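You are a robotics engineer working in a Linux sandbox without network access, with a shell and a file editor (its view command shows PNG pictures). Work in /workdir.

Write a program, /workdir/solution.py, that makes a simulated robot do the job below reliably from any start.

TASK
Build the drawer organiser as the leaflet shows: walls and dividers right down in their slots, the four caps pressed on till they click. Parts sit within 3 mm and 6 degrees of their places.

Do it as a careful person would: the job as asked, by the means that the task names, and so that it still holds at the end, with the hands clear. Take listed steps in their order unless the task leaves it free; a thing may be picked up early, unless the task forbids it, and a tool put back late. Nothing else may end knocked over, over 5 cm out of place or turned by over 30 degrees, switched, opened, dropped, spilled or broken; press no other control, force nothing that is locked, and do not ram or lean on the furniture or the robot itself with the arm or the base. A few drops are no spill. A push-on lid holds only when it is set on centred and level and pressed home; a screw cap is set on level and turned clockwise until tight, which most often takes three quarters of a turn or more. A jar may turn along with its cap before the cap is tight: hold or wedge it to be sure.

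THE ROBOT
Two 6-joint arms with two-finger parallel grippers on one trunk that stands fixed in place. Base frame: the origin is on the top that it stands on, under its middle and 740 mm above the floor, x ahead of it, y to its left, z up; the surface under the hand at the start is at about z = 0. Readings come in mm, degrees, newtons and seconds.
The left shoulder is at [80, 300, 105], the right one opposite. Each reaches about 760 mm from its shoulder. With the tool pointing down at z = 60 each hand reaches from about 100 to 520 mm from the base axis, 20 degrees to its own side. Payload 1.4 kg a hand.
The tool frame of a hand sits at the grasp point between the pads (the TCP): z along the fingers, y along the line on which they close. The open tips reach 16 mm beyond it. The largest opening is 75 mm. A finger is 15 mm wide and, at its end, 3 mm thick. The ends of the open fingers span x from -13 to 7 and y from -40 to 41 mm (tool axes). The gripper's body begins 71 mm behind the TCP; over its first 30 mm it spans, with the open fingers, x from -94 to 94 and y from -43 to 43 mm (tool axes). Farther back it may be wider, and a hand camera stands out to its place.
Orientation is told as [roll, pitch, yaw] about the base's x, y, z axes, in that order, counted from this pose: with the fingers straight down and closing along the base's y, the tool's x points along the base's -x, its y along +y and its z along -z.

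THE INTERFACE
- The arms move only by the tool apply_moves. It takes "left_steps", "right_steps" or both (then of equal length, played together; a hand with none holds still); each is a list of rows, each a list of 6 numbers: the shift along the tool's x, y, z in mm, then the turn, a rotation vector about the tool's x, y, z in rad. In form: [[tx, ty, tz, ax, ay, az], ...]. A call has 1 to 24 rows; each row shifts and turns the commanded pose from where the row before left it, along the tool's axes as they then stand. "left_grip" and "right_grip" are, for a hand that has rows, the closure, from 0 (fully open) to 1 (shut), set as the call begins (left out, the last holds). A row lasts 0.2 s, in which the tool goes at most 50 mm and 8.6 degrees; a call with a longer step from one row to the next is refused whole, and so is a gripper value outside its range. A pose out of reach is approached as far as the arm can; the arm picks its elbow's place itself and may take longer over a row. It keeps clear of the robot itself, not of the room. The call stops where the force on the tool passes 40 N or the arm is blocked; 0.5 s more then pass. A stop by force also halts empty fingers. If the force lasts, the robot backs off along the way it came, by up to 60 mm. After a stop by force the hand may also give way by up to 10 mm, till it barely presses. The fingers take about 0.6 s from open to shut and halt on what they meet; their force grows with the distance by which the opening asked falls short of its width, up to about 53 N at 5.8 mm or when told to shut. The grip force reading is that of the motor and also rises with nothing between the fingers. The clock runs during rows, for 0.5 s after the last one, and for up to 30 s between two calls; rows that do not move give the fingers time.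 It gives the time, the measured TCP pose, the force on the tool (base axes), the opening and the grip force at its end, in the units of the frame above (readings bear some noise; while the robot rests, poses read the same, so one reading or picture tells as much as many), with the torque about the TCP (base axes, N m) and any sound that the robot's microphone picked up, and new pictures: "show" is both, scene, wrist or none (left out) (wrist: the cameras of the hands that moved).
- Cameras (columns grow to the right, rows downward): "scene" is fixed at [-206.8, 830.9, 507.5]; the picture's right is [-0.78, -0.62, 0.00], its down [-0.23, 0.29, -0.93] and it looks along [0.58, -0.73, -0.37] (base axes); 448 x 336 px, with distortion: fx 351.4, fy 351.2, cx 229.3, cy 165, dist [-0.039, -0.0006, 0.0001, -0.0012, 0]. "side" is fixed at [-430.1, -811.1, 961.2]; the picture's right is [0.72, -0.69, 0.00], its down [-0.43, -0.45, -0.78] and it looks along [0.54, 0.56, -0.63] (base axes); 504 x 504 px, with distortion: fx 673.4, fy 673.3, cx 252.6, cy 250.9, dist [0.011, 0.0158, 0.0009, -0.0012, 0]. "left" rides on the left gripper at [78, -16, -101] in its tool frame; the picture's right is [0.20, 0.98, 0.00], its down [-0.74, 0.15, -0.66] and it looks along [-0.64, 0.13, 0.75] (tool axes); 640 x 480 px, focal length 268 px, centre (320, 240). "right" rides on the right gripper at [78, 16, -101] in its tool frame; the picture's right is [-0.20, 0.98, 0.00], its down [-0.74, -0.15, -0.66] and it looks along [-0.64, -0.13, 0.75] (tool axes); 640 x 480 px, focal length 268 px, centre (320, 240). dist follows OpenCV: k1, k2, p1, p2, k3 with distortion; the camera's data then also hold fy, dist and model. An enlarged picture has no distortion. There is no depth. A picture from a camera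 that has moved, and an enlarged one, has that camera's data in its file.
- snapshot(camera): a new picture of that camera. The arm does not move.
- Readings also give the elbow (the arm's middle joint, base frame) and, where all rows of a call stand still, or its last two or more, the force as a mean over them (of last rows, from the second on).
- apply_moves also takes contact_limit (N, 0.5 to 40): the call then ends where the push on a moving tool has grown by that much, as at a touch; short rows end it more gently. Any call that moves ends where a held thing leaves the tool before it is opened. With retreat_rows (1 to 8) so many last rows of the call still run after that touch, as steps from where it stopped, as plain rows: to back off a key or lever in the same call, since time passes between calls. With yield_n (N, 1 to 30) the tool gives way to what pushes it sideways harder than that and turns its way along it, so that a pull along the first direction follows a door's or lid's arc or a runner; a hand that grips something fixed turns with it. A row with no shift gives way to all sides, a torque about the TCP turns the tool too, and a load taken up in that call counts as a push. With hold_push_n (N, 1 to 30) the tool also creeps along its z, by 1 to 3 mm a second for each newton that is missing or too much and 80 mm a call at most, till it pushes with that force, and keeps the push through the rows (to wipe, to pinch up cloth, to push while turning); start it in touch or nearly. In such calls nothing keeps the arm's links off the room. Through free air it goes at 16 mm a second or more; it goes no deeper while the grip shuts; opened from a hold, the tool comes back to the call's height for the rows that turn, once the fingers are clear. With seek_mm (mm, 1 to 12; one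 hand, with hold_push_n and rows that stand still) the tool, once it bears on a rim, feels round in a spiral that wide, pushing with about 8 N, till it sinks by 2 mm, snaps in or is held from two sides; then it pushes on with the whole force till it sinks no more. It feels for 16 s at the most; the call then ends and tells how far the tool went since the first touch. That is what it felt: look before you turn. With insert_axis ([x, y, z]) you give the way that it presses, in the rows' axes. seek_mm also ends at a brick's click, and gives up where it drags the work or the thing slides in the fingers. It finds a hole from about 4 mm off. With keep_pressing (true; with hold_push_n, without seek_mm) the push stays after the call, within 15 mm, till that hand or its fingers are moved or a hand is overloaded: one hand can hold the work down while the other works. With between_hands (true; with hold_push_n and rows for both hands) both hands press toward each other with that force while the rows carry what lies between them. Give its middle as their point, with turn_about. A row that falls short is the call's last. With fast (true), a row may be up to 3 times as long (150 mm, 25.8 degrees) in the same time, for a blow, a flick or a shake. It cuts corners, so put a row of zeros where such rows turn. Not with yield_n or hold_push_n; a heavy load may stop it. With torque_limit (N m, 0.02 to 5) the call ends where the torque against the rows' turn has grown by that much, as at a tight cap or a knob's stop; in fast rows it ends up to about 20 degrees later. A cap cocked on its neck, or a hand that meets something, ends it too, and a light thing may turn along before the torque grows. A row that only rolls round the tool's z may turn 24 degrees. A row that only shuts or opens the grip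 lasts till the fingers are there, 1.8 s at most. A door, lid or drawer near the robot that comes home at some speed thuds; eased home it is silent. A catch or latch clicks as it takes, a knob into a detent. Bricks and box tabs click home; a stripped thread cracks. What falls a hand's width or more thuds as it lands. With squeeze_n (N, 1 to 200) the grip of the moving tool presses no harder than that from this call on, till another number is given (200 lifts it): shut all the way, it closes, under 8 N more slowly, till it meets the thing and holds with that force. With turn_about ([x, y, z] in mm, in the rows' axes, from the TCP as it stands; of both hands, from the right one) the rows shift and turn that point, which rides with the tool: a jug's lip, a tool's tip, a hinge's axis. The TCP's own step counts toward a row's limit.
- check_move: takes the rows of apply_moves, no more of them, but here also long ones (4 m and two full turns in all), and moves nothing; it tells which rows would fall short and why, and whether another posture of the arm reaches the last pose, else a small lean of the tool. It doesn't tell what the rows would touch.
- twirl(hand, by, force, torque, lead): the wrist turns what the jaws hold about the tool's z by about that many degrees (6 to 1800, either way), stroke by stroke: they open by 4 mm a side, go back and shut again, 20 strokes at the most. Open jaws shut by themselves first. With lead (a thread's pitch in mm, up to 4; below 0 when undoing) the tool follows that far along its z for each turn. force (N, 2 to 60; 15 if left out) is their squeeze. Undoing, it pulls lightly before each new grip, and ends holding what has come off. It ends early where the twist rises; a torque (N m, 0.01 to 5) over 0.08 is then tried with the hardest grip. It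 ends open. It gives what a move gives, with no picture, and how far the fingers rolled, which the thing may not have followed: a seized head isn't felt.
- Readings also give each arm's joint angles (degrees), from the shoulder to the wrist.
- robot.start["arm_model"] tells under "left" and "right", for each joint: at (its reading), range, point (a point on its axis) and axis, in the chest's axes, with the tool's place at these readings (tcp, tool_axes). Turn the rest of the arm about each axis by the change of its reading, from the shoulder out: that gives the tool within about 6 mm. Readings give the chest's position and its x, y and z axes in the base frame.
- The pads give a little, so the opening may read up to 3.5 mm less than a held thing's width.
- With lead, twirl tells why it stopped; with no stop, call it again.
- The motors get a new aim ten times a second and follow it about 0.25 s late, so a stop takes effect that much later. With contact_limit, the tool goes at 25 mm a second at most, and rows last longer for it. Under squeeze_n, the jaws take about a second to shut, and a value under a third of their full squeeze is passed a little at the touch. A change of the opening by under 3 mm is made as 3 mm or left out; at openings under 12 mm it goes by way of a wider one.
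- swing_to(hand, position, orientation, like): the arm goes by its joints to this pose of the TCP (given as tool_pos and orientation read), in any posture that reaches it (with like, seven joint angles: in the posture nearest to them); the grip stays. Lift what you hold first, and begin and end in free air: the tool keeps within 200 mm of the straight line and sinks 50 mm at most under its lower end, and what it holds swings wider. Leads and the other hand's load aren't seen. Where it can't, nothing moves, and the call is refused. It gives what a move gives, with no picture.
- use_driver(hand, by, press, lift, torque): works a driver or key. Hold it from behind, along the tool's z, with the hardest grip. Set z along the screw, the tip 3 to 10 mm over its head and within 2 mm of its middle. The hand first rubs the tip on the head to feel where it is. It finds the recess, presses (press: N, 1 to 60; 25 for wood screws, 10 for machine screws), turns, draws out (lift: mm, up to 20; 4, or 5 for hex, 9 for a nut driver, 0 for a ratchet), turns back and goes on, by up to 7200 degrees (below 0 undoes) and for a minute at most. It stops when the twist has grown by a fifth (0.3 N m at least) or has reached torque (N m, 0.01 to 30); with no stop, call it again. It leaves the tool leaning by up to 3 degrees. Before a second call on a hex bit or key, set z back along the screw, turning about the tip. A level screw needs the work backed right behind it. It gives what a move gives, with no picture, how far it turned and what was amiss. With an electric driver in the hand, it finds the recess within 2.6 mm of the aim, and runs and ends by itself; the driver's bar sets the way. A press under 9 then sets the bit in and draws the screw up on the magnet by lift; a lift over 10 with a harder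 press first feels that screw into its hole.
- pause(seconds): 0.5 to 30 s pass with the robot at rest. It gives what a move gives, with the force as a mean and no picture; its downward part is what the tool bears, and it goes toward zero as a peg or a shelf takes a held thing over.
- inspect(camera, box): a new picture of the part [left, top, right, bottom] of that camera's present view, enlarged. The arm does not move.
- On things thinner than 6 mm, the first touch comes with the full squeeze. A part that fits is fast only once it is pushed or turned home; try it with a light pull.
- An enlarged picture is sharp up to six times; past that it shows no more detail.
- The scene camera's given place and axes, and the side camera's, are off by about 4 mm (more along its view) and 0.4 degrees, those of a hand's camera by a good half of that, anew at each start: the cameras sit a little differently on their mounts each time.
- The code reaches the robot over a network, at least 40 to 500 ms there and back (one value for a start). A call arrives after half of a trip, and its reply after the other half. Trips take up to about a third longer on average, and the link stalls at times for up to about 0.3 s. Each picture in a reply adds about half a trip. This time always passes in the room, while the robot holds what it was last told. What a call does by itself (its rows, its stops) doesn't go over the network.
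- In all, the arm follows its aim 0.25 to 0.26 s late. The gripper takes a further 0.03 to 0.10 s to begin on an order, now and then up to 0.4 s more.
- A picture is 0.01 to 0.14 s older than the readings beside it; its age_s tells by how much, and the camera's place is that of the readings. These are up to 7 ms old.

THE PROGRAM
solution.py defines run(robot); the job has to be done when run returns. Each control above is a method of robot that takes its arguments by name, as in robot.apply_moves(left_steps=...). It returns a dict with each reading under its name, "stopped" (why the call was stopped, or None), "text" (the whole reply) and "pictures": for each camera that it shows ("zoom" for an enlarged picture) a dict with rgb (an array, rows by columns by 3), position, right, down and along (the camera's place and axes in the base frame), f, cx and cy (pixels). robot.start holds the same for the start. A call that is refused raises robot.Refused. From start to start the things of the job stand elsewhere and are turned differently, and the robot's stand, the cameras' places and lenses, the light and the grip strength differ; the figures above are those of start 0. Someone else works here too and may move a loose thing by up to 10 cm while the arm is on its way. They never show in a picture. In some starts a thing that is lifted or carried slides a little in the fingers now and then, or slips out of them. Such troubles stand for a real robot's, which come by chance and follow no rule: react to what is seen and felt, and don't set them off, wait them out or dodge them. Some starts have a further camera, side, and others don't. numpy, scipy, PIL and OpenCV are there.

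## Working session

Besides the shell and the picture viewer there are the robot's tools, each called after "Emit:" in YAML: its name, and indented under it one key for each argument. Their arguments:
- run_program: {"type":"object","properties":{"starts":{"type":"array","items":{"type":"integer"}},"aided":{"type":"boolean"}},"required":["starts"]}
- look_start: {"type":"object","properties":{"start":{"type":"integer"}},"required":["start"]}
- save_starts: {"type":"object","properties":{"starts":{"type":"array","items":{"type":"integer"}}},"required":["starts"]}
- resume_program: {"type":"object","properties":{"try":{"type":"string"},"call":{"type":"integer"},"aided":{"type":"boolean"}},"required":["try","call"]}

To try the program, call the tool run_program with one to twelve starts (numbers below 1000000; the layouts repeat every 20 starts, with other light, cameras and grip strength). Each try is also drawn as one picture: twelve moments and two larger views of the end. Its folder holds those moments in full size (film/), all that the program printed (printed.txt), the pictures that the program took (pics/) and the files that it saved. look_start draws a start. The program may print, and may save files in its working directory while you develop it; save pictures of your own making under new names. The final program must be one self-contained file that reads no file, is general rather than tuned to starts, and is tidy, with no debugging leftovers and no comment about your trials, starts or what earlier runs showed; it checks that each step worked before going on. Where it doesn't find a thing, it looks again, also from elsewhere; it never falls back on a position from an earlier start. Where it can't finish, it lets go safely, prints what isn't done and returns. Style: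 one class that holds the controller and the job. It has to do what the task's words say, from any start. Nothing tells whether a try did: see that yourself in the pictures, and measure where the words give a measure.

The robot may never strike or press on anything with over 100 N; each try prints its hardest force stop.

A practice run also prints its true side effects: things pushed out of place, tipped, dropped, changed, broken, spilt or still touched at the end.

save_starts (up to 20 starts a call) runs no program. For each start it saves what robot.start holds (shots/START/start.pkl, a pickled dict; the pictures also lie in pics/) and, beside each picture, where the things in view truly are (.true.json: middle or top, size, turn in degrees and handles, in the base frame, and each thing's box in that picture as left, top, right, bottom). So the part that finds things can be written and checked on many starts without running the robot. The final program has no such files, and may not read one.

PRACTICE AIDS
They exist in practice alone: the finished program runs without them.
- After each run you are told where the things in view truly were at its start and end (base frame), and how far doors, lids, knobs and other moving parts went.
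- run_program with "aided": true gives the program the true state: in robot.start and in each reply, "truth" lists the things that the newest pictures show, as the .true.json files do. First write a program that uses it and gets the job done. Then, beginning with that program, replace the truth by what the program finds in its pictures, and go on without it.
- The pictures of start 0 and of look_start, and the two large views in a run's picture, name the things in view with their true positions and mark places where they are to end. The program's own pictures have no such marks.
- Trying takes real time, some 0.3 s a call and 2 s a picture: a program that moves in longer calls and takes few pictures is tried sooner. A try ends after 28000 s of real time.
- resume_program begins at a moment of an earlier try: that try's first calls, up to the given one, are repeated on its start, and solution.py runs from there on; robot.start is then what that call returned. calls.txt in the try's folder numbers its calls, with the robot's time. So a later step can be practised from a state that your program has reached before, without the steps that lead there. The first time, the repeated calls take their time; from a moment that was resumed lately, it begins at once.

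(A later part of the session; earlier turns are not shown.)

```bash
cd /workdir/dev; cat src/h_plan.py src/i_insert.py src/d_grasps.py
```

```text
    # -----------------------------------------------------------------------------------------
    # Planning the grips

    def leeway(self, hand, tools):
        """By how many degrees the joints keep within their ranges at these tool poses."""
        offsets = self.state[self.arms[hand].slots][OFFSET]
        return joint_room(solve_joints(hand, inverse(self.foot(hand)) @ tools) - offsets)

    def effort(self, hand, kind, poses, grasps, room, rise, care=1.0):
        """What each grasp costs with the part in each pose, from which it is to rise that far.
        Grasps without room to come, grip and go cost infinitely much."""
        tools = (poses[:, None] @ grasps).reshape(-1, 4, 4)
        width = np.tile(widths(kind, grasps), len(poses))
        index = np.flatnonzero(tools[:, 2, 2] < .1)
        tools, width = tools[index], width[index]
        leeway, gap = np.full((2, len(index)), 40.0)
        for step in (EYE, shift(z=rise), pose(position=STAND_OFF * way_out(tools))):
            keep = leeway > 6 * care
            leeway[keep] = np.minimum(leeway[keep], self.leeway(hand, (step @ tools)[keep]))
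        for size, (back, spare) in product(np.unique(width), ((0, 0), (0, 10), (10, 10), (22, 10), (38, 10))):
            keep = (leeway > 6 * care) & (gap > 1.8 * care) & (width == size)
            away = pose(position=back * way_out(tools[keep])) @ tools[keep]
            gap[keep] = np.minimum(gap[keep], clearance(room, away, hand_spheres(hand, size + spare), enough=12))
        tilt = np.degrees(np.arccos(np.clip(-tools[:, 2, 2], -1, 1)))
        cost = np.full(len(poses) * len(grasps), np.inf)
        cost[index] = np.where((leeway > 6 * care) & (gap > 1.8 * care),
                               (tilt / 45) ** 2 + 6 / np.maximum(leeway, 1) + 3 / np.maximum(gap, .5), np.inf)
        return cost.reshape(len(poses), len(grasps))

    def seat_effort(self, hand, kind, place, grasps, room, care=1.0):
        """The same for putting the part in, each way round that it fits."""
        seats = self.bottom() @ place @ ALIKE[kind] @ shift(z=4 * (kind == "cap"))
        return 1.5 * self.effort(hand, kind, seats, grasps, room, MOUTHS[kind][0] + 14, care)

    def resting_poses(self, kind, room, count=70):
        """Poses in which the part can stand free on the table or on the bare bottom."""
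        draw = self.random.uniform
        poses = np.vstack([shift(draw(170, 560, 600), draw(-330, 330, 600)),
                           self.bottom() @ shift(draw(-95, 95, 60), draw(-60, 60, 60), 12)])
        poses = self.random.permutation(poses @ turn("z", draw(-180, 180, len(poses))))
        ends = FEET[kind][:, 0]
        space = np.array([(x, 0, 28, 25) for x in np.linspace(ends[0], ends[-1], 7)])
        return poses[clearance(room, poses, space, False) > 2][:count] @ shift(z=-FEET[kind][0, 2])

    def plan(self, part, place, care=1.0):
        """The cheapest way to get a part to its place: a hand, its grasp, and that hand's next move."""
        kind, room, grasps = part.kind, self.room(part), GRASPS[part.kind]
        holder = [hand for hand, arm in self.arms.items() if arm.part is part]
        if holder:
            starts, care = [(holder[0], inverse(part.hold)[None], np.zeros(1))], .3
        else:
            starts = []
            for hand in SIDE:
                cost = self.effort(hand, kind, part.pose[None], grasps.poses, room, STAND_OFF, care)[0]
                cost += grasps.cost + self.random.uniform(0, 2, len(cost)) * part.failures
                if np.isfinite(cost).any():
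                    starts.append((hand, grasps.poses[np.isfinite(cost)], cost[np.isfinite(cost)]))
        plans = [Record(cost=np.inf, move=None)]

        def offer(move, hand, holds, costs, goals):
            goal, hold = np.unravel_index(costs.argmin(), costs.shape)
            plans.append(Record(cost=costs[goal, hold], move=move, hand=hand, grasp=holds[hold], goal=goals[goal]))

        def cheapest():
            return min(plans, key=lambda plan: plan.cost)

        for hand, holds, costs in starts:
            offer("put", hand, holds, costs + self.seat_effort(hand, kind, place, holds, room, care)
                  + 3 * part.failures * bool(holder), place @ ALIKE[kind])
        if not starts or cheapest().cost < SET_DOWN + (2 if holder else 5):
            return cheapest()
        remain = {hand: grasps.cost + self.seat_effort(hand, kind, place, grasps.poses, room).min(0)
                  for hand in SIDE}
        rests = self.resting_poses(kind, room)
        if kind in SMALL and len(rests):
            at_rest = {hand: self.effort(hand, kind, rests, grasps.poses, room, STAND_OFF) for hand in SIDE}
            onward = SET_DOWN + np.min([(at_rest[hand] + np.minimum(remain[hand], DETOUR)).min(1)
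                                        for hand in SIDE], 0)[:, None]
            for hand, holds, costs in starts:
                offer("set down", hand, holds,
                      costs + self.effort(hand, kind, rests, holds, room, 25, care) + onward, rests)
            remain = {hand: np.minimum(remain[hand], grasps.cost + (at_rest[hand] + onward).min(0))
                      for hand in SIDE}
        if cheapest().cost > HANDOVER + (3 if holder else 6):
            plans += [self.plan_handover(kind, *start, remain[OTHER[start[0]]], room) for start in starts]
        if not np.isfinite(cheapest().cost) and np.isfinite(list(remain.values())).any():
            # No one handover will do: pass it over for a good grip, to be passed back.
            remain = np.where(grasps.cost < 1, DETOUR + grasps.cost, np.inf)
            plans += [self.plan_handover(kind, *start, remain, room) for start in starts]
        return cheapest()

    def plan_handover(self, kind, giver, holds, costs, remain, room):
        """The cheapest way to pass the part to the other hand, for each grasp of which remain is left."""
        taker, grasps, best = OTHER[giver], GRASPS[kind].poses, Record(cost=np.inf, move=None)
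        first, second = (index.ravel() for index in np.meshgrid(
            np.argsort(costs)[:24], np.flatnonzero(np.isfinite(remain))))
        across = inverse(holds[first]) @ grasps[second]
        gap = np.where(across[:, 2, 2] < .75, 15.0, 0)
        for size, other in set(zip(widths(kind, holds[first]), widths(kind, grasps[second]))):
            pairs = (widths(kind, holds[first]) == size) & (widths(kind, grasps[second]) == other)
            for back, (gives, takes) in [(0, (0, 0)), *product((0, 8, 20), ((0, 1), (1, 0)))]:
                keep = pairs & (gap > 2.5)
                moved = shift(z=back * gives) @ across[keep] @ shift(z=-back * takes)
                gap[keep] = np.minimum(gap[keep], sphere_gaps(hand_spheres(giver, size + 12 * gives), moved,
                                                              hand_spheres(taker, other + 12 * takes)))
        pair_cost = np.where(gap > 2.5, HANDOVER + costs[first] + remain[second] + 10 / np.maximum(gap, 1), np.inf)
        pairs = np.flatnonzero(np.isfinite(pair_cost))
        if not len(pairs):
            return best
        tools = pose(Rotation.random(9000, random_state=self.random).as_matrix(),
                     self.random.uniform((240, -130, 120), (470, 130, 260), (9000, 3)))
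        tools, ease = self.in_the_air(giver, tools, room)
        for pair in pairs[np.argsort(pair_cost[pairs] + self.random.uniform(0, 1, len(pairs)))[:60]]:
            if pair_cost[pair] < best.cost:
                takers, cost = self.in_the_air(taker, tools @ across[pair], room, ease)
                part = carry(takers @ inverse(grasps[second[pair]]), SHAPES[kind].points[::4])
                cost = np.where(part[..., 2].min(1) > CLUTTER + 20, cost + pair_cost[pair], np.inf)
                if len(cost) and cost.min() < best.cost:
                    best = Record(cost=cost.min(), move="hand over", hand=giver, grasp=holds[first[pair]],
                                  goal=takers[cost.argmin()] @ inverse(grasps[second[pair]]),
                                  next_grasp=grasps[second[pair]], gap=gap[pair])
        return best

    def in_the_air(self, hand, tools, room, cost=0):
        """Those tool poses that suit a handover, and cost with theirs added."""
        back = tools @ shift(z=-STAND_OFF)
        leeway = np.minimum(self.leeway(hand, tools), self.leeway(hand, back))
        keep, spheres = leeway > 8, hand_spheres(hand, 40)
        keep[keep] = clearance(make_room([]), tools[keep], spheres, enough=200) > CLUTTER + 15
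        keep[keep] = clearance(room, back[keep], spheres) > 20
        return tools[keep], (cost + 12 / np.maximum(leeway, 1) + tools[:, 2, 3] / 500)[keep]

    # -----------------------------------------------------------------------------------------
    # Putting a held part in its place

    def feet(self, hand, place):
        """How far the held part's feet are from their seats, in the place's axes."""
        part = self.arms[hand].part
        now = inverse(self.bottom() @ place) @ self.tool(hand) @ part.hold
        return carry(now, FEET[part.kind]) - FEET[part.kind]

    def enter(self, hand, place, height, aside):
        """Tries once to get past the mouth at this height; walls lean in with one edge first."""
        part = self.arms[hand].part
        mouth = self.bottom() @ place @ shift(*aside, height)
        feet, back = carry(part.hold, FEET[part.kind]), inverse(part.hold)
        leaning = "wall" in part.kind and height == MOUTHS[part.kind][0]
        if leaning:
            def at(side, degrees, ahead, z):
                return (mouth @ shift(0, side * (3 + ahead), z) @ turn("x", -side * degrees)
                        @ shift(y=-3 * side) @ back)

            side = max((1, -1), key=lambda side: joint_room(self.joints_for(hand, at(side, LEAN, 0, 0))))
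            over = at(side, LEAN, -2.5, 4)
            stages = [(at(side, LEAN, -2.5, -5), 0, 4), (at(side, LEAN, 3, -6), 0, 4),
                      (at(side, 0, 3, -7), 0, 5), (at(side, 0, 0, -12), 0, 3)]
        else:
            over = shift(z=3.5) @ mouth @ back
            stages = [(shift(z=-2) @ mouth @ back, 0, 3), (shift(z=-10) @ mouth @ back, 0, 3)]
        if not self.line(hand, shift(z=1) @ over, pace=6):
            return False
        self.settle(hand, over, feet, 1 if leaning else .6)
        say("over", self.feet(hand, place))
        self.press(hand, stages, feet.mean(0))
        say("in", self.robot.n, self.feet(hand, place))
        return self.feet(hand, place)[:, 2].max() < height - (3.8 if part.kind in SMALL else 6.5)

    def lower(self, hand, place, goal):
        """Lowers the part in its slot step by step; returns whether it got down to this height."""
        part = self.arms[hand].part
        seat, point = self.bottom() @ place, carry(part.hold, FEET[part.kind]).mean(0)
        lowest, stuck = np.inf, 0
        while stuck < 2:
            feet = self.feet(hand, place)
            say("lower", self.robot.n, feet, stuck)
            if feet[:, 2].max() < goal + 3.5:
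                return True
            if np.abs(feet[:, :2]).max() > 6 or np.ptp(feet[:, 2]) > 7:
                return False
            height = feet[:, 2].mean()
            stuck, lowest = (0, height) if height < lowest - 4.5 else (stuck + 1, lowest)
            step = seat @ shift(z=max(height - 11, goal or -4))
            if not self.press(hand, [(step @ inverse(part.hold), 0, 4)], point):
                return False
        return False

    def insert(self, hand, place, attempt):
        """Takes the held part through each mouth down to its seat; returns whether it is there."""
        mouths = MOUTHS[self.arms[hand].part.kind]
        for height, below in zip(mouths, (*mouths[1:], None)):
            for aside in np.roll(DITHER, -3 * attempt, 0)[:3 if height < mouths[0] else 2]:
                if self.enter(hand, place, height, aside):
                    break
            else:
                return False
            if not self.lower(hand, place, below + 6 if below else 0):
                return False
        return True

# ---------------------------------------------------------------------------------------------
# Room for the hand, and ways to hold each kind of part

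FINGER = np.array([(x, r, z, r) for z, r, low, high, count in (
    (14.5, 1.5, -6.5, 4, 4), (10, 2, -10, 4, 4), (5, 2.5, -14, 3.5, 4), (-1, 3, -19, 3, 5),
    (-8, 4, -24, 2.5, 5), (-17, 5.5, -30, 1, 5), (-28, 7.5, -39, -1, 4), (-40, 10, -50, -3.5, 4),
    (-55, 12, -93, -5.5, 6)) for x in np.linspace(low, high, count)])
PALM = np.array([(x, y, -73, 12) for x in np.linspace(-90, -4, 5) for y in (-33, -11, 11, 33)]
                + [(-44, 0, z, 38) for z in (-105, -135, -165)] + [(15, 0, -120, 14), (45, 0, -120, 14)])
PAD = np.array([(x, 0, z) for x in (-5.5, -2.5, .5, 3.5) for z in np.arange(-9.5, 16, 3)])
PAD_CELL = 9.0  # mm^2 of pad for each of its points


def hand_spheres(hand, opening):
    """Rows of x, y, z and radius in the tool's frame."""
    finger = FINGER + [0, opening / 2, 0, 0]
    return np.vstack([finger, finger * [1, -1, 1, 1], PALM, [82, -16 * SIDE[hand], -105, 20]])


def dots(shape):
    """Spheres of no size along the shape's edges."""
    return np.pad(shape.points[::3], ((0, 0), (0, 1)))


def make_room(pieces):
    """The solids of (shape, pose) pairs, ready for distance queries."""
    return Record(frames=np.array([inverse(T @ shift(*box.mean(0))) for shape, T in pieces
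                                   for box in shape.solids], np.float32).reshape(-1, 4, 4),
                  halves=np.array([(box[1] - box[0]) / 2 for shape, _ in pieces
                                   for box in shape.solids], np.float32).reshape(-1, 3))


def clearance(room, poses, spheres, table=True, enough=40):
    """For each pose, the least gap between the spheres and the room's solids or the table."""
    centres, radii = carry(np.float32(poses), np.float32(spheres[:, :3])), np.float32(spheres[:, 3])
    least = np.minimum((centres[..., 2] - radii).min(-1) if table else enough, enough) + 0 * poses[:, 0, 0]
    if not len(poses):
        return least
    low, high = centres.min((0, 1)), centres.max((0, 1))
    for frame, half in zip(room.frames, room.halves):
        middle = inverse(frame)[:3, 3]
        reach = np.abs(frame[:3, :3]).T @ half + radii.max() + enough
        if (middle + reach > low).all() and (middle - reach < high).all():
            x, y, z = (np.abs(centres @ frame[k, :3] + frame[k, 3]) - half[k] for k in range(3))
            gap = (np.sqrt(np.maximum(x, 0) ** 2 + np.maximum(y, 0) ** 2 + np.maximum(z, 0) ** 2)
                   + np.minimum(np.maximum(np.maximum(x, y), z), 0))
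            least = np.minimum(least, (gap - radii).min(-1))
    return least


def hidden(room, eyes, targets):
    """Whether one of the room's solids lies between each eye and its target."""
    out = np.zeros(np.broadcast_shapes(eyes.shape, targets.shape)[:-1], bool)
    for frame, half in zip(room.frames, room.halves):
        out |= blocked(carry(frame, eyes), carry(frame, targets), np.array([[-half, half]]))
    return out


def sphere_gaps(fixed, poses, spheres):
    """For each pose, the least gap between the spheres, moved by it, and the fixed ones."""
    fixed, spheres, gaps = np.float32(fixed), np.float32(spheres), [np.zeros(0)]
    for first in range(0, len(poses), 200):
        centres = carry(np.float32(poses[first:first + 200]), spheres[:, :3])
        squares = ((centres ** 2).sum(-1)[..., None] + (fixed[:, :3] ** 2).sum(-1)
                   - 2 * centres @ fixed[:, :3].T)
        gaps.append((np.sqrt(np.abs(squares)) - spheres[:, 3:] - fixed[:, 3]).min((1, 2)))
    return np.concatenate(gaps)


def behind_spheres(spheres, eyes, targets):
    """Whether one of the spheres lies between each eye and its target."""
    ways, centres = np.float32(eyes - targets), np.float32(spheres[:, :3] - targets[:, None])
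    along = np.einsum("etk,tsk->ets", ways / norm(ways)[..., None], centres)
    return ((along > 0) & (along < norm(ways)[..., None])
            & ((centres ** 2).sum(-1) - along ** 2 < spheres[:, 3] ** 2)).any(-1)


def widths(kind, grasps):
    """How wide the part is between the pads."""
    return np.ptp(SHAPES[kind].solids, (0, 1))[np.abs(grasps[..., :3, 1]).argmax(-1)]


def grasp_family(kind, frames, spots, tilts, wanted):
    """Tool poses in the part's frame that close along the y of the frames, on spots of their x
    and z, with the cost of each grip; wanted is the pad area that holds well."""
    shape = SHAPES[kind]
    poses = np.array([frame @ shift(x, 0, z) @ turn("y", tilt) @ DOWN @ shift(z=-11)
                      for (x, z), frame, tilt in product(spots, frames, tilts)])
    boxes, inner = shape.solids if kind in SMALL else shape.boxes, widths(kind, poses[0]) / 2 - 2
    pads = np.array([carry(poses, PAD + [0, side * inner, 0])[:, :, None] for side in (-1, 1)])
    area = PAD_CELL * ((pads > boxes[:, 0]) & (pads < boxes[:, 1])).all(-1).any(-1).sum(-1).min(0)
    palm = clearance(make_room([(shape, EYE)]), poses, hand_spheres("left", 0)[2 * len(FINGER):], False)
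    lever = norm((carry(poses, np.array([[0, 0, 5]]))[:, 0] - shape.middle)[:, :2])
    keep = (area > .5 * wanted) & (palm > 6)
    return poses[keep], (3 * np.maximum(0, 1 - area / wanted) + (lever / 70) ** 2)[keep]


def make_grasps(kind):
    """Posts and caps are taken by their sides or their ends; panels by their faces or their edges."""
    if kind in SMALL:
        heights, wanted = ((12, 22, 32, 42), 230) if kind == "post" else ((3, 4.5, 6, 7.5, 9), 110)
        ends = shift(*SHAPES[kind].middle) @ turn("x", (-90, 90))
        families = [(turn("z", (0, 90, 180, 270)), product([0], heights), range(-180, 180, 10), wanted),
                    (ends, [(0, 0), (3, 0), (-3, 0), (0, 3), (0, -3)], range(-180, 180, 15), .75 * wanted)]
    else:
        along, sides = np.arange(-105, 106, 15), turn("z", (0, 180))
        along = along[np.abs(along) < SHAPES[kind].radius - 15]
        flat = [shift(z=27.5) @ turn("x", over) @ side for over in (-90, 90) for side in sides]
        families = [(sides, product(along, (28, 38)), range(-60, 61, 10), 280),
                    (sides, product(along[::2], [17]), range(140, 221, 20), 280),
                    (flat, product(along[np.abs(along) < 65], (1.5, 3.5, 5, 6.5)), range(-45, 46, 15), 70)]
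    poses, costs = zip(*(grasp_family(kind, *family) for family in families))
    return Record(poses=np.vstack(poses), cost=np.concatenate(costs))


def way_out(tools):
    """The steepest direction in which open fingers can slide off what lies between them."""
    way = [0, 0, 1] - tools[..., 2, 1, None] * tools[..., :3, 1] - .01 * tools[..., :3, 2]
    return way / norm(way)[..., None]


def squared(hold, shape):
    """The hold once the pads have turned the part flat against them and centred it."""
    face = hold[:3, np.abs(hold[1, :3]).argmax()]
    middle = middle_of(shape, hold)
    return twist(np.r_[0, -middle[1], 0, np.cross(face * np.sign(face[1]), [0, 1, 0])], middle) @ hold


def apart(shape, A, B):
    """The farthest that a point of the shape lies apart in two poses."""
    return norm(carry(A, shape.points) - carry(B, shape.points)).max(-1)


GRASPS = {kind: make_grasps(kind) for kind in PLACES}


# The robot's own feet and its camera mast.
ROBOT = block_shape(*([(15, y - 40, 0), (105, y + 40, 150)] for y in (-300, 300)),
                    *([(15, y - 105, 0), (105, y + 105, 10)] for y in (-300, 300)),
                    [(-60, -60, 0), (90, 60, 130)], [(-60, -40, 0), (50, 40, 400)])
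REST = np.array([55, -25, 105, 70, 0, 0])
MIRROR = {"left": np.ones(6), "right": np.array([-1, 1, 1, 1, -1, -1])}

# Joint angles of the left arm from which it sees the middle of the table, and all of its half.
CALIBRATION_POSES = np.array([(-20, 3, 78, 70, -30, 102), (-42, 10, 76, 78, -20, 105),
                              (-45, -15, 110, 78, 0, 0), (-70, 0, 75, 76, 42, -102),
                              (-28, -10, 82, 80, 33, -95)])
OVERVIEW_POSES = np.array([(5, -10, 82, 80, 33, -95), (-28, -10, 82, 80, 33, -95),
                           (-20, 3, 78, 70, -30, 102), (10, -8, 85, 75, -28, 105),
                           (35, -8, 85, 75, -28, 105)])

# The tallest that small things stand, the space that the organiser will fill, and the space
# that counts as taken before it has been seen.
CLUTTER = 76
SITE = block_shape([(-135, -100, 0), (135, 100, CLUTTER)])
UNSEEN = block_shape([(120, -700, 0), (800, 700, CLUTTER)], [(480, -700, 0), (800, 700, 290)])

# How far a hand stands off to look at what it will grip, and what a regrip costs in a plan.
STAND_OFF = 38
SET_DOWN, HANDOVER, DETOUR = 4, 7, 25

# How many moves in a row may pass without a part going in.
PATIENCE = 24

LEAN = 10
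DITHER = np.array([(0, 0), (1.3, 0), (-1.3, 0), (0, 0), (0, 1.3), (0, -1.3),
                   (0, 0), (-1.6, 1), (1.6, -1), (0, 0), (-1.6, -1), (1.6, 1)])
```

```bash
cd /workdir/dev; cat src/c_vision.py src/c_z_find.py
```

```text
# ---------------------------------------------------------------------------------------------
# Matching shapes to pictures

FINGER_HULL = np.array([(x, thickness * outer, z) for outer in (0, 1) for x, z, thickness in (
    (5.5, 16, 3), (-7, 16, 3), (6.5, -10, 8), (-31, -10, 8), (-45, -25, 13), (6.5, -52, 24),
    (-70, -52, 24), (6.5, -68, 27))])


def make_view(picture, camera, hand, opening, tint=None):
    """A hand camera's picture. free masks the gripper out; between does so for what it holds.
    tint is the table's chroma in this camera."""
    image = cv2.GaussianBlur(np.float32(picture["rgb"]), (0, 0), .8)
    view = Record(image=image, focal=picture["f"], pose=CAMERA[hand], hand=hand, tint=tint,
                  distances=None, gold=None,
                  centre=np.array([picture["cx"], picture["cy"]]) - .5,
                  free=np.zeros(image.shape[:2], np.uint8))
    zoom = view.focal / 268
    view.free[2:-2, 2:-2] = 1
    near, far = (project(view, (FINGER_HULL + [0, opening / 2, 0]) * [1, side * SIDE[hand], 1])[0]
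                 for side in (-1, 1))
    body = np.array(square(225, 100, 0, 0, 200))[:, :2] * zoom + view.centre
    for outline in (body, near, far):
        view.between = view.free.copy()
        hull = cv2.convexHull(np.int32(outline))
        cv2.fillPoly(view.free, [hull], 0)
        cv2.polylines(view.free, [hull], True, 0, int(4 + 6 * zoom))
    view.pose = camera
    return view


def mask_out(view, spheres, limit):
    """Masks the spheres that are nearer than limit."""
    pixels, depths = project(view, spheres[:, :3])
    for pixel, depth, radius in zip(pixels, depths, spheres[:, 3]):
        if 1.5 * radius < depth < limit and norm(pixel - view.centre) < 3 * view.focal:
            for mask in (view.free, view.between):
                cv2.circle(mask, np.int32(pixel).tolist(), int((radius + 1) * view.focal / depth), 0, -1)


def of_held(view):
    return Record(**{**vars(view), "free": view.between, "distances": None, "gold": None})


def project(view, points):
    local = (points - view.pose[:3, 3]) @ view.pose[:3, :3]
    depth = np.maximum(local[..., 2], 1)
    return local[..., :2] / depth[..., None] * view.focal + view.centre, depth


def on_level(view, pixels, z):
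    """Where the rays through these pixels meet the level z."""
    flat = (np.asarray(pixels, float) - view.centre) / view.focal
    rays = np.concatenate([flat, np.ones_like(flat[..., :1])], -1) @ view.pose[:3, :3].T
    return view.pose[:3, 3] + rays * (z - view.pose[2, 3]) / np.minimum(rays[..., 2:], -1e-3)


def pixel_index(view, columns, rows):
    height, width = view.free.shape
    return (np.clip(rows + .5, 0, height - 1).astype(np.int32) * width
            + np.clip(columns + .5, 0, width - 1).astype(np.int32))


def look_up(view, layer, points):
    pixels = project(view, points)[0]
    return layer.ravel()[pixel_index(view, pixels[..., 0], pixels[..., 1])]


def edge_distances(view):
    """For eight directions, each pixel's distance to the next edge that runs that way."""
    if view.distances is None:
        dx, dy = (cv2.Sobel(view.image, cv2.CV_32F, *order) / 8 for order in ((1, 0), (0, 1)))
        xx, xy, yy = (cv2.GaussianBlur((a * b).sum(2), (0, 0), .7)
                      for a, b in ((dx, dx), (dx, dy), (dy, dy)))
        across, size = np.arctan2(2 * xy, xx - yy) / 2, np.hypot(2 * xy, xx - yy) ** .5
        crest = cv2.Canny(np.int16(100 * size * np.cos(across)), np.int16(100 * size * np.sin(across)),
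                          1, 1, L2gradient=True) > 0
        contrast = size / (view.image.mean(2) + 30)
        crest &= (contrast > max(.015, 2.5 * np.median(contrast))) & (view.free > 0)
        way = across / np.pi * 8 + 4
        view.distances = np.stack([np.uint8(np.minimum(255, 4 * cv2.distanceTransform(
            np.uint8(~(crest & (np.abs((way - k + 4) % 8 - 4) < 1))), cv2.DIST_L2, 3)))
            for k in range(8)]).ravel()
    return view.distances


def support(views, shape, poses, slack):
    """For each pose, the share of the shape's edges that lie within about slack mm of an edge."""
    points, directions, shows = sight_table(shape)
    hits = count = 0
    for view in views:
        local = np.float32(inverse(view.pose) @ poses)
        eye = inverse(local)[:, :3, 3] - shape.middle
        seen = shows[(eye @ COMPASS.T).argmax(1)]
        which, point = np.nonzero(seen)
        x, y, z = ((local[:, k, :3] @ points.T + local[:, k, 3:])[seen] for k in range(3))
        dx, dy, dz = ((local[:, k, :3] @ directions.T)[seen] for k in range(3))
        z = np.maximum(z, 1)
        x, y, focal = x / z, y / z, float(view.focal)
        way = np.rint(np.arctan2(dy - y * dz, dx - x * dz) * (8 / np.pi)).astype(np.int32) & 7
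        index = pixel_index(view, x * focal + float(view.centre[0]), y * focal + float(view.centre[1]))
        miss = edge_distances(view)[way * view.free.size + index] / np.maximum(5, 4 * slack * focal / z)
        free = view.free.ravel()[index]
        hits = hits + np.bincount(which, free / (1 + miss * miss), len(poses))
        count = count + np.bincount(which, .15 + .85 * free, len(poses))
    return hits / count


def climb(score, poses, middle, spread, slack, keep=12, brood=60, rounds=6):
    """Improves the best poses by random steps that shrink; returns them, best first."""
    random = np.random.default_rng(0)
    poses = poses[np.argsort(-score(poses, slack))[:keep]]
    for shrink in .62 ** np.arange(rounds):
        steps = random.normal(size=(len(poses), brood, spread.shape[1])) @ spread.T * shrink
        steps[:, 0] = 0
        centres = pose(position=carry(poses, middle[None]))
        trials = (centres @ twist(steps.reshape(-1, 6)).reshape(-1, brood, 4, 4)
                  @ inverse(centres) @ poses[:, None])
        scores = score(trials.reshape(-1, 4, 4), slack * shrink).reshape(-1, brood)
        poses, scores = trials[np.arange(len(poses)), scores.argmax(1)], scores.max(1)
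    order = np.argsort(-scores)
    return poses[order], scores[order]


def visible_edges(view, shape, T, others=()):
    """Indices of the shape's edge points that the view shows."""
    points = carry(T, shape.points)
    index = np.flatnonzero(look_up(view, view.free, points))
    eye = view.pose[None, :3, 3]
    index = index[in_sight(shape, index, carry(inverse(T), eye))]
    for other, where in others:
        back = inverse(where)
        index = index[~blocked(carry(back, eye), carry(back, points[index]), other.boxes)]
    return index


def edge_offsets(view, pixels, normals, reach):
    """Looks along each normal for edges; returns their offsets and how clear they are."""
    steps = np.arange(-reach - 2, reach + 3)
    along = np.c_[normals[:, 1], -normals[:, 0]][:, None, None] * np.arange(-2, 3)[:, None]
    grid = np.float32(pixels[:, None, None] + steps[:, None, None] * normals[:, None, None] + along)
    patch = cv2.remap(view.image, grid.reshape(len(pixels), -1, 2), None, cv2.INTER_LINEAR,
                      borderMode=cv2.BORDER_REPLICATE).reshape(len(pixels), -1, 5, 3)
    profile = patch.mean(2)
    slope = norm(profile[:, 2:] - profile[:, :-2]) / 2
    before, here, after = slope[:, :-2], slope[:, 1:-1], slope[:, 2:]
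    peak = np.clip((before - after) / (2 * np.minimum(before - 2 * here + after, -1e-6)), -.5, .5)
    slant = norm(patch[:, 2:-2, 4] - patch[:, 2:-2, 0]) / 4
    contrast = np.maximum(here - 1.5 * slant, 0) / (profile[:, 2:-2].mean(2) + 30)
    clear = contrast ** 2 / (contrast ** 2 + .02 ** 2)
    return steps[2:-2] + peak, np.where((here > before) & (here >= after), clear, 0)


def refine(views, shape, T, spread, others=(), reaches=(6, 4, 3, 2, 2)):
    """Fits the pose to the edges; spread's columns are the expected twists about its middle."""
    start, middle = T, middle_of(shape, T)
    state = np.zeros(spread.shape[1])
    shown = [(view, visible_edges(view, shape, T, others)) for view in views]
    for reach in reaches:
        information, pull, hits, count = np.zeros((6, 6)), np.zeros(6), 0, 0
        for view, index in shown:
            if len(index) < 3:
                continue
            points = carry(T, shape.points[index])
            pixels, depth = project(view, points)
            along = project(view, points + .1 * shape.directions[index] @ T[:3, :3].T)[0] - pixels
            normals = np.c_[-along[:, 1], along[:, 0]] / (norm(along)[:, None] + 1e-9)
            offsets, weights = edge_offsets(view, pixels, normals, reach)
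            near = 1 / (1 + (offsets / (.35 * reach)) ** 2)
            best = np.arange(len(index)), (weights * near).argmax(1)
            offsets, weights, near = offsets[best], weights[best], near[best]
            planes = np.c_[normals * view.focal, -(normals * (pixels - view.centre)).sum(1)]
            rows = planes @ view.pose[:3, :3].T / depth[:, None]
            rows = np.c_[rows, np.cross(points - middle - spread[:3] @ state, rows)]
            # The points of one edge share an error of about 0.1 mm.
            trust, owners = weights * near ** 2, shape.owners[index]
            trust /= 1 + np.bincount(owners, trust)[owners] * (.1 * view.focal / depth) ** 2
            information += rows.T @ (rows * trust[:, None])
            pull += rows.T @ (trust * offsets)
            hits += (weights * (np.abs(offsets) < 1.2)).sum()
            count += len(index)
        state += np.linalg.solve(spread.T @ information @ spread + np.eye(len(state)),
                                 spread.T @ pull - state)
        T = twist(spread @ state, middle) @ start
    return Record(pose=T, quality=hits / max(count, 1), count=count, information=information,
                  strain=norm(state))


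def locate(views, shape, T, spread, others=()):
    """Like refine, after a search over all of the spread."""
    middle = middle_of(shape, T)
    size = norm(norm(spread[:3])) + .6 * shape.radius * norm(norm(spread[3:]))
    steps = np.random.default_rng(0).normal(size=(int(np.clip(300 * size, 300, 4000)), spread.shape[1]))
    poses, _ = climb(lambda poses, slack: support(views, shape, poses, slack),
                     twist(steps @ spread.T, middle) @ T, shape.middle, spread / 2, size / 4,
                     rounds=5 if size < 6 else 8)
    fits = [refine(views, shape, start, spread, others) for start in (T, poses[0])]
    return max(fits, key=lambda fit: fit.quality)


def doubts(x, y, z, roll, pitch, yaw, frame=EYE):
    """A spread from the doubts, in mm and degrees, along and about the axes of frame."""
    return block_diag(frame[:3, :3], frame[:3, :3] * RAD) * [x, y, z, roll, pitch, yaw]


def chroma(view):
    """Log brightness, blueness and greenness."""
    red, green, blue = np.moveaxis(np.log(view.image + 8), 2, 0)
    return np.dstack([green, blue - red, 2 * green - red - blue])


def table_colours(view):
    ground = on_level(view, np.dstack(np.meshgrid(range(0, 640, 4), range(0, 480, 4))), 0)
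    return chroma(view)[::4, ::4][(view.free[::4, ::4] > 0)
                                  & (np.abs(ground[..., :2] - [350, 0]) < [250, 500]).all(-1)]


def goldness(view):
    _, blue, green = np.moveaxis(chroma(view) - view.tint, 2, 0)
    gold = np.float32(np.clip((green - blue / 2 - .15) / .45, 0, 1))
    return cv2.morphologyEx(gold, cv2.MORPH_CLOSE, cv2.getStructuringElement(cv2.MORPH_ELLIPSE, (7, 7)))


def showing(view, kind):
    """The view in which this kind is matched: caps are glossy, so only their colour is used."""
    if kind != "cap":
        return view
    if view.gold is None:
        view.gold = Record(**{**vars(view), "image": np.dstack([100 + 20 * goldness(view)] * 3),
                              "distances": None})
    view.gold.pose = view.pose
    return view.gold


def cover(views, layers, points, poses):
    """For each pose, the mean of the views' layers where the points fall."""
    points = carry(np.float32(poses), np.float32(points))
    return np.mean([look_up(view, layer, points).mean(-1) for view, layer in zip(views, layers)], 0)


def soften(view, mask, blur):
    """The mask as a smooth layer that is undecided where the view shows nothing."""
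    return cv2.GaussianBlur(np.float32(np.where(view.free, mask, .5)), (0, 0), blur)



# ---------------------------------------------------------------------------------------------
# Finding things

TABLE = np.array([(130, -620), (680, 620)])


def on_table(count, random):
    """Random upright poses all over the table."""
    return shift(*random.uniform(*TABLE, (count, 2)).T) @ turn("z", random.uniform(-180, 180, count))


def in_batches(score, poses, *arguments):
    return np.concatenate([score(poses[i:i + 4000], *arguments) for i in range(0, len(poses), 4000)])


def panel_colour(view):
    """Where the view shows wood that is darker and warmer than the table's."""
    bright, blue, _ = np.moveaxis(chroma(view) - view.tint, 2, 0)
    return (blue < -.13) | ((bright < -.45) & (blue < .1))


def find_rack(views, rack, load, room, random):
    """The fit of a loaded rack, wherever the room is free."""
    shape = joined([(rack, EYE)] + [(SHAPES[kind], T) for kind, T in load])
    tops = shape.points[shape.points[:, 2] > 60]
    tops = tops[random.choice(len(tops), 50)] - [0, 0, 4]
    layers = [soften(view, panel_colour(view), 3) for view in views]
    poses = on_table(120000, random)
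    poses = poses[clearance(room, poses, np.array([(0, 0, 30, 50)]), False) > 0]
    colour = in_batches(lambda poses: cover(views, layers, tops, poses), poses)
    poses, _ = climb(lambda poses, slack: support(views, shape, poses, slack),
                     poses[np.argsort(-colour)[:4000]], shape.middle, doubts(12, 12, 0, 0, 0, 3), 6, 24, 40)
    moves = np.array([shift(x, y) @ turn("z", yaw) for x, y, yaw in product(
        (-30, 0, 30), (-94, -47, 0, 47, 94), (0, 180))])
    poses, _ = climb(lambda poses, slack: support(views, shape, poses, slack), poses[0] @ moves,
                     shape.middle, doubts(8, 2, 0, 0, 0, .5, poses[0]), 4, 30, 30)
    # Walls are yellower than dividers, which tells which way round the second rack stands.
    tones = [soften(view, .5 + (chroma(view) - view.tint)[..., 2], 1) for view in views]
    first, last = (cover(views, tones, np.linspace((-70, 0, 50), (70, 0, 50), 20), poses[:1] @ T)[0]
                   for _, T in (load[0], load[-1]))
    flip = turn("z", 180 * (first < last and load[0][0] == "short wall"))
    return refine(views, shape, poses[0] @ flip, doubts(2, 2, .5, .2, .2, .5))


def find_leaflet(views, random):
    """The pose of the leaflet's stand, or None."""
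    def paper(view):
        bright, blue, _ = np.moveaxis(chroma(view) - view.tint, 2, 0)
        return cv2.blur(np.float32((blue > .17) & (bright > -.12)), (9, 9)) > .25

    layers = [soften(view, paper(view), 4) for view in views]
    middle = SHEET.points.mean(0)
    inside, outside = (middle + (SHEET.points[::3] - middle) * scale for scale in (.92, 1.1))

    def score(poses, _=0):
        return cover(views, layers, inside, poses) - cover(views, layers, outside, poses)

    poses = shift(60) @ on_table(20000, random)
    poses, scores = climb(score, poses[np.argsort(-in_batches(score, poses))[:20]], middle,
                          doubts(25, 25, 0, 0, 0, 8), 0)
    if scores[0] > .1:
        return locate(views, SHEET, poses[0], doubts(15, 5, .5, .2, .2, 2, poses[0])).pose
    return None


def own_colour(view, kind):
    """Where the view shows this kind's colour."""
    if kind not in SMALL:
        return panel_colour(view)
    if kind == "cap":
        return goldness(view) > .6
    bright, blue, _ = np.moveaxis(chroma(view) - view.tint, 2, 0)
    return (bright < -.4) & (blue - .4 * bright > .36) & (blue > -.12)


def find_spots(views, kind, room):
    """Where the views agree on this kind's colour outside the room's solids; best first."""
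    heights = (8, 16, 26, 38, 50) if kind == "post" else (5, 12, 18, 24)
    grid = np.float32(np.stack(np.meshgrid(*(np.arange(*ends, 5) for ends in TABLE.T), heights), -1))
    points = grid.reshape(-1, 3)
    votes, voters = np.zeros((2, len(points)))
    for view in views:
        layer = cv2.blur(np.float32(own_colour(view, kind)), (5, 5))
        free = look_up(view, view.free, points)
        votes, voters = votes + free * look_up(view, layer, points), voters + free
    index = np.flatnonzero((votes > 1.2) & (votes > .3 * voters))
    index = index[clearance(room, pose(position=points[index]), np.zeros((1, 4)), False) > 0]
    points, voters = points[index], voters[index]
    for view in views:
        voters -= hidden(room, view.pose[None, :3, 3], points) * look_up(view, view.free, points)
    share = np.minimum(votes[index], voters) / (voters + .5)
    spots = []
    while len(points) and len(spots) < 12:
        near = norm(points[:, None] - points) < 12 if len(points) < 3000 else np.eye(len(points), dtype=bool)
        best = (near @ (share ** 4)).argmax()
        if share[near[best]].max() < .5:
            break
        spots.append(np.average(points[near[best]], 0, share[near[best]] ** 4))
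        keep = norm(points - spots[-1]) > (30 if kind == "post" else 20)
        points, share = points[keep], share[keep]
    return spots


def likeness(views, kind, room):
    """A score for poses of a post or cap outside the room's solids, from its edges and its colour."""
    shape, shown = OUTLINES[kind], [showing(view, kind) for view in views]
    layers = [soften(view, own_colour(view, kind), view.focal / 150) for view in views]
    low, high = shape.solids[0]
    body = np.array(list(product(*np.linspace(low + 1.5, high - 1.5, 3).T)) + [(0, 0, -5)] * 3)
    core = np.append((low + high) / 2, 0)[None]

    def score(poses, slack):
        sunk = (np.maximum(-3 - carry(poses, body)[..., 2].min(1), 0)
                - 8 * clearance(room, poses, core, False, 0))
        return (support(shown, shape, poses, slack) / (1 + sunk / 5)
                * np.maximum(cover(views, layers, body, poses) - .3, .01))
    return score


def mean_pose(poses, middle):
    centre = carry(poses[0], middle[None])[0]
    return twist(untwist(poses @ inverse(poses[0]), centre).mean(0), centre) @ poses[0]


def decide(views, kind, poses, ways, others):
    """The best fit from these poses. Its margin tells how much more speaks for it than for the
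    part lying there any of these other ways round."""
    best = max((judge(views, kind, T, others) for T in poses), key=lambda fit: fit.evidence)
    fits = sorted([best] + [judge(views, kind, best.pose @ way, others) for way in ways],
                  key=lambda fit: -fit.evidence)
    fits[0].margin = fits[0].evidence - fits[1].evidence
    return fits[0]


def ways_round(shape, yaws):
    body = shape.solids[0].mean(0)
    return np.array([shift(*body) @ turn("x", over) @ turn("z", yaw) @ shift(*-body)
                     for over, yaw in product((0, 180), yaws)])


def find_small(views, kind, centre, others, random):
    """The fit of a post or cap that lies anyhow near centre."""
    shape, count = SHAPES[kind], 5000
    faces = np.array([EYE, turn("x", 90), turn("x", 90), turn("x", 180)])[random.integers(4, size=count)]
    turns = np.vstack([turn("z", random.uniform(0, 360, count)) @ faces
                       @ turn("z", 90 * random.integers(4, size=count)),
                       pose(Rotation.random(count, random_state=random).as_matrix())])
    middles = centre + random.normal(size=(2 * count, 3)) * (10 if kind == "post" else 4)
    poses = pose(position=middles) @ turns @ shift(*-shape.middle)
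    score, ways = likeness(views, kind, make_room(others)), ways_round(shape, (0, 90, 180, 270))
    poses, _ = climb(score, poses, shape.middle, doubts(4, 4, 4, 12, 12, 12), 5, 60, 40, 3)
    poses, _ = climb(score, poses, shape.middle, doubts(2, 2, 2, 6, 6, 6), 2.5, 12, 60, 4)
    poses, _ = climb(score, (poses[:4, None] @ ways).reshape(-1, 4, 4), shape.middle,
                     doubts(2, 2, 2, 3, 3, 3), 2, 32, 40, 5)
    fit = decide(views, kind, poses[:3], ways[1:] if kind == "post" else ways[4:5], others)
    fit.colour = score(fit.pose[None], 1e3)[0] + .3
    if kind == "cap":
        fit.pose = fit_each(views, shape, fit.pose, others).pose
    return fit


def find_panel(views, kind, guesses, others, random):
    """The fit of a panel that lies anyhow, most likely at or below one of the guessed poses."""
    shape, room, count = SHAPES[kind], make_room(others), 80000
    layers = []
    for view in views:
        layer = np.float32(panel_colour(view))
        for solid, T in ((solid, T) for other, T in others for solid in other.solids):
            corners = carry(T, corners_of(solid))
            pixels, depths = project(view, corners)
            if corners[:, 2].max() > 50 and depths.min() > 30:
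                cv2.fillPoly(layer, [cv2.convexHull(np.int32(pixels))], .55)
        layers.append(soften(view, layer, view.focal / 100))
    low, high = shape.solids[0]
    face = np.array(list(product(np.linspace(low[0] + 8, high[0] - 8, 8), [0], (7, 27.5, 48))))

    def colour(poses):
        gap = clearance(room, poses, np.c_[face, np.full(len(face), 2)], False, 1)
        sunk = np.maximum(-2 - carry(poses, face)[..., 2].min(1), 0)
        return np.maximum(cover(views, layers, face, poses) - .2, .01) / (1 + sunk / 5) / (1.3 - .3 * gap)

    def score(poses, slack):
        return support(views, shape, poses, slack) * colour(poses) ** .5

    middles = np.c_[random.uniform(*TABLE, (count, 2)), 3 + random.exponential(18, count)]
    middles[::2, :2] = middle_of(shape, guesses[0])[:2] + random.normal(size=(count // 2, 2)) * 60
    rolls = random.choice([-90, 90], count) + random.normal(size=count) * random.choice([4, 15, 60], count)
    poses = (pose(position=middles) @ turn("z", random.uniform(0, 360, count))
             @ turn("y", random.normal(size=count) * random.choice([2, 10], count))
             @ turn("x", rolls) @ shift(*-shape.middle))
    poses = poses[np.argsort(-in_batches(colour, poses))[:3000]]
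    nearby = [T @ twist(random.normal(size=(400, 6)) @ doubts(15, 4, 8, 5, 3, 2).T) for T in guesses]
    poses, _ = climb(score, np.vstack([poses, guesses, *nearby]), shape.middle,
                     doubts(9, 9, 6, 5, 5, 4), 7, 40, 50, 4)
    ways = ways_round(shape, (0, 180) if len(ALIKE[kind]) == 1 else (0,))
    poses, _ = climb(score, (poses[:8, None] @ ways).reshape(-1, 4, 4), shape.middle,
                     doubts(4, 4, 3, 2, 2, 1.5), 3, 16, 60, 6)
    fit = decide(views, kind, poses[:3], ways[1:], others)
    fit.colour = colour(fit.pose[None])[0] + .3
    return fit


def peg_evidence(view, T):
    """How much it speaks for a cap's pose that its near face looks smooth, or shows the peg."""
    eye = carry(inverse(T), view.pose[None, :3, 3])[0]
    facing = (eye[2] - 4.5) / norm(eye)
    face = np.array(list(product(np.arange(-6, 6.1), np.arange(-6, 6.1), [9 * (facing > 0)])))
    points, shown = carry(T, face), showing(view, "cap")
    gold = look_up(view, shown.image[..., 0] * view.free, points) > 108
    if abs(facing) < .45 or gold.mean() < .97:
        return 0
    pixels = np.float32(project(view, points)[0]).reshape(13, 13, 2)
    patch = np.log(cv2.remap(view.image[..., 1], pixels, None, cv2.INTER_LINEAR) + 8)
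    rough = np.std(patch - cv2.GaussianBlur(patch, (0, 0), 2.5))
    return 20 * np.clip(np.log(rough / .04 + 1e-3), -1, 1) * -np.sign(facing)


def fit_each(views, shape, T, others):
    """Fits the pose to all views, and then to each, since they may disagree a little."""
    T = refine(views, shape, T, doubts(1.5, 1.5, 1.5, 2, 2, 2), others, (8, 5, 3)).pose
    fits = [refine([view], shape, T, doubts(1, 1, 1, .5, .5, .5), others, (6, 4, 2, 2)) for view in views]
    hits, count = sum(fit.quality * fit.count for fit in fits), sum(fit.count for fit in fits)
    poses = np.array([fit.pose for fit in fits if fit.count * len(fits) >= count / 4])
    return Record(pose=mean_pose(poses, shape.middle), each=fits, quality=hits / max(count, 1),
                  count=count, evidence=hits - .3 * count)


def judge(views, kind, T, others):
    fit = fit_each([showing(view, kind) for view in views], OUTLINES[kind], T, others)
    if kind == "cap":
        fit.evidence += sum(peg_evidence(view, each.pose) for view, each in zip(views, fit.each))
    return fit
```

```bash
cd /workdir/dev; cat devkit.py main.py build.sh sy.py ed.py; df -h /workdir | tail -1; du -sh /workdir/runs
```

```text
# ======================================= dev only
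import pickle, time, os, resource
np.set_printoptions(precision=2,suppress=True,linewidth=190); cv2.setNumThreads(1)
class Counting:
    def __init__(s,r): s.r=r; s.n=0; s.start=r.start; s.Refused=r.Refused; s.truth=r.start.get('truth'); s.log=[]
    def __getattr__(s,name):
        def f(**k):
            s.n+=1; r=getattr(s.r,name)(**k); s.truth=r.get('truth') or s.truth
            with open('log.txt','a') as o:
                hs=[h for h in SIDE if h+'_steps' in k]
                o.write('%d %s '%(s.n,name)+' '.join('%s rows %d pos %s F %s M %s w %s J %s'%(h,len(k[h+'_steps']),r[h+'_tool_pos'],r[h+'_force'],r[h+'_moment'],r[h+'_grip_width'],r[h+'_joint angles']) for h in hs)+' '+' / '.join(l for l in r['text'].split('\n') if not l.startswith(('left_','right_','chest','time','truth')))[:300]+'\n')
            if r.get('stopped'): say('[%d] STOP'%s.n,r['stopped'])
            for l in r['text'].split('\n'):
                if 'sound' in l or 'hear' in l: say('[%d]'%s.n,l)
            return r
        return f
def canvas(v,k=1,g=.7): return cv2.resize(np.uint8(255*np.clip(v.image[...,::-1]/255.,0,1)**g),None,fx=k,fy=k,interpolation=cv2.INTER_CUBIC)
def overlay(v,pieces,col=(0,255,0),r=5):
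    img=canvas(v)
    for i,(sh,T) in enumerate(pieces):
        ix=visible_edges(v,sh,T,pieces[:i]+pieces[i+1:])
        for u in project(v,carry(T,sh.points[ix]))[0]: cv2.circle(img,tuple(np.int32(u*8)),r,col,-1,cv2.LINE_AA,3)
    return img
def deg(x): return np.r_[x[:3],x[3:]/RAD]
T0=time.time(); CKS=set()
def clock(): return 't%.0f cpu%.0f mb%d'%((time.time()-T0)/60,time.process_time(),resource.getrusage(resource.RUSAGE_SELF).ru_maxrss/1024)
def say(*a):
    with open('say.txt','a') as o: print(*[np.round(x,1).ravel() if isinstance(x,np.ndarray) else '%.2f'%x if isinstance(x,float) else x for x in a],file=o)
MAXCALLS=1300
def checkpoint(b,name):
    if b.robot.n>MAXCALLS and name!='end': raise RuntimeError('too many calls (dev)')
    if name in CKS: return
    CKS.add(name); pickle.dump(({k:v for k,v in b.__dict__.items() if k not in('robot','reply')},b.robot.n),open(f'ck_{name}.pkl','wb')); say('checkpoint',name,b.robot.n,clock())
def restore(b,path):
    d,n=pickle.load(open(path,'rb')); b.__dict__.update(d); b.robot.n=n
def verdict(b):
    checkpoint(b,'end'); print('failed',open('say.txt').read().count('FAILED'))
def pack(v):
    d={k:x for k,x in vars(v).items() if k not in('image','distances','gold','free','between')}
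    d.update({k:cv2.imencode('.png',np.uint8(np.clip(getattr(v,k)+.5*(k=='image'),0,255)))[1] for k in('image','free','between')}); return d
def shot(b,vs,pieces,tag,prior=None,others=()):
    cv2.imwrite('o%04d_%s.jpg'%(b.robot.n,tag),np.hstack([overlay(v,pieces) for v in vs[-4:]]))
    kind=[k for k in SHAPES if SHAPES[k].radius==pieces[0][0].radius]
    if prior is not None: pickle.dump(dict(views=[pack(v) for v in vs],kind=kind[0],prior=prior,fit=pieces[0][1],others=[(s.boxes,s.solids,T) for s,T in others],truth=b.robot.truth,bottom=b.bottom(),tools={h:b.tool(h) for h in SIDE}),open('v%04d_%s.pkl'%(b.robot.n,tag),'wb'))
_send=Builder.send
def send(s,hand,*a,**k):
    ok=_send(s,hand,*a,**k); arm=s.arms[hand]
    with open('lag.txt','a') as o: print(s.robot.n,hand,*np.round(arm.joints,2),*np.round(solve_joints(hand,arm.command)-arm.joints,2),file=o)
    return ok
Builder.send=send
FAILS=[0]; MAXFAIL=9
def failed(b):
    say('FAILED',b.robot.n); FAILS[0]+=1
    if FAILS[0]>=MAXFAIL: raise RuntimeError('too many failures (dev)')
def resume(robot,path):
    b=Builder(Counting(robot)); restore(b,path)
    for p in b.parts: p.shape=SHAPES[p.kind]; p.__dict__.update({**vars(make_part(p.kind,p.pose)),**vars(p)})
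    b.racks=[(RACKS[i][0],T) for i,(_,T) in enumerate(b.racks)]; b.assembly=joined([(SHAPES['bottom'],EYE)]+[(p.shape,p.place) for p in b.parts if p.state=='placed'])
    Builder.get_bearings=Builder.survey=Builder.choose_direction=lambda s:0
    return b
def run(robot):
    b=Builder(Counting(robot))
    try: b.run()
    finally: verdict(b)
#!/bin/bash
# build.sh [extra files appended after devkit]; without arguments: the final program
cd /workdir/dev
if [ $# = 0 ]; then cat src/*.py > ../solution.py; else cat src/*.py devkit.py "$@" > ../solution.py; fi
python3 -m py_compile ../solution.py && wc -l ../solution.py
# sy.py RUN [from [to]] [-v]: condensed say.txt
import re,sys,glob
a=[x for x in sys.argv[1:] if x!='-v']; v='-v' in sys.argv
lo=int(a[1]) if len(a)>1 else 0; hi=int(a[2]) if len(a)>2 else 10**6
for d in sorted(glob.glob('/workdir/runs/'+a[0]+'*')):
    print('==',d[14:]); on=lo==0
    for l in open(d+'/say.txt'):
        m=re.match(r'PLAN (\d+)',l)
        if m: on=lo<=int(m.group(1))<hi
        if on and (v or not l.startswith(('lower','over','in ','plate','grip miss','width','witness','rack')) and not (l.startswith('hold') and 'SLID' not in l)): print(re.sub(r' +',' ',l.strip()).replace('[ ','[')[:130])
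# tiny patch helper: rep(file, old, new)
def rep(f,old,new,n=1):
    p='/workdir/dev/src/'+f+'.py' if '.' not in f else '/workdir/dev/'+f
    s=open(p).read(); assert s.count(old)>=1,(f,old[:70]); assert n==0 or s.count(old)==n,(f,s.count(old),old[:70]); open(p,'w').write(s.replace(old,new))
def cut(f,a,b,new):
    p='/workdir/dev/src/'+f+'.py'; s=open(p).read(); assert s.count(a)==1,(f,a); i=s.index(a); j=s.index(b,i+1) if b else len(s); open(p,'w').write(s[:i]+new+s[j:])
/dev/vda        252G  5.6G   76G   7% /
4.1G	/workdir/runs
```

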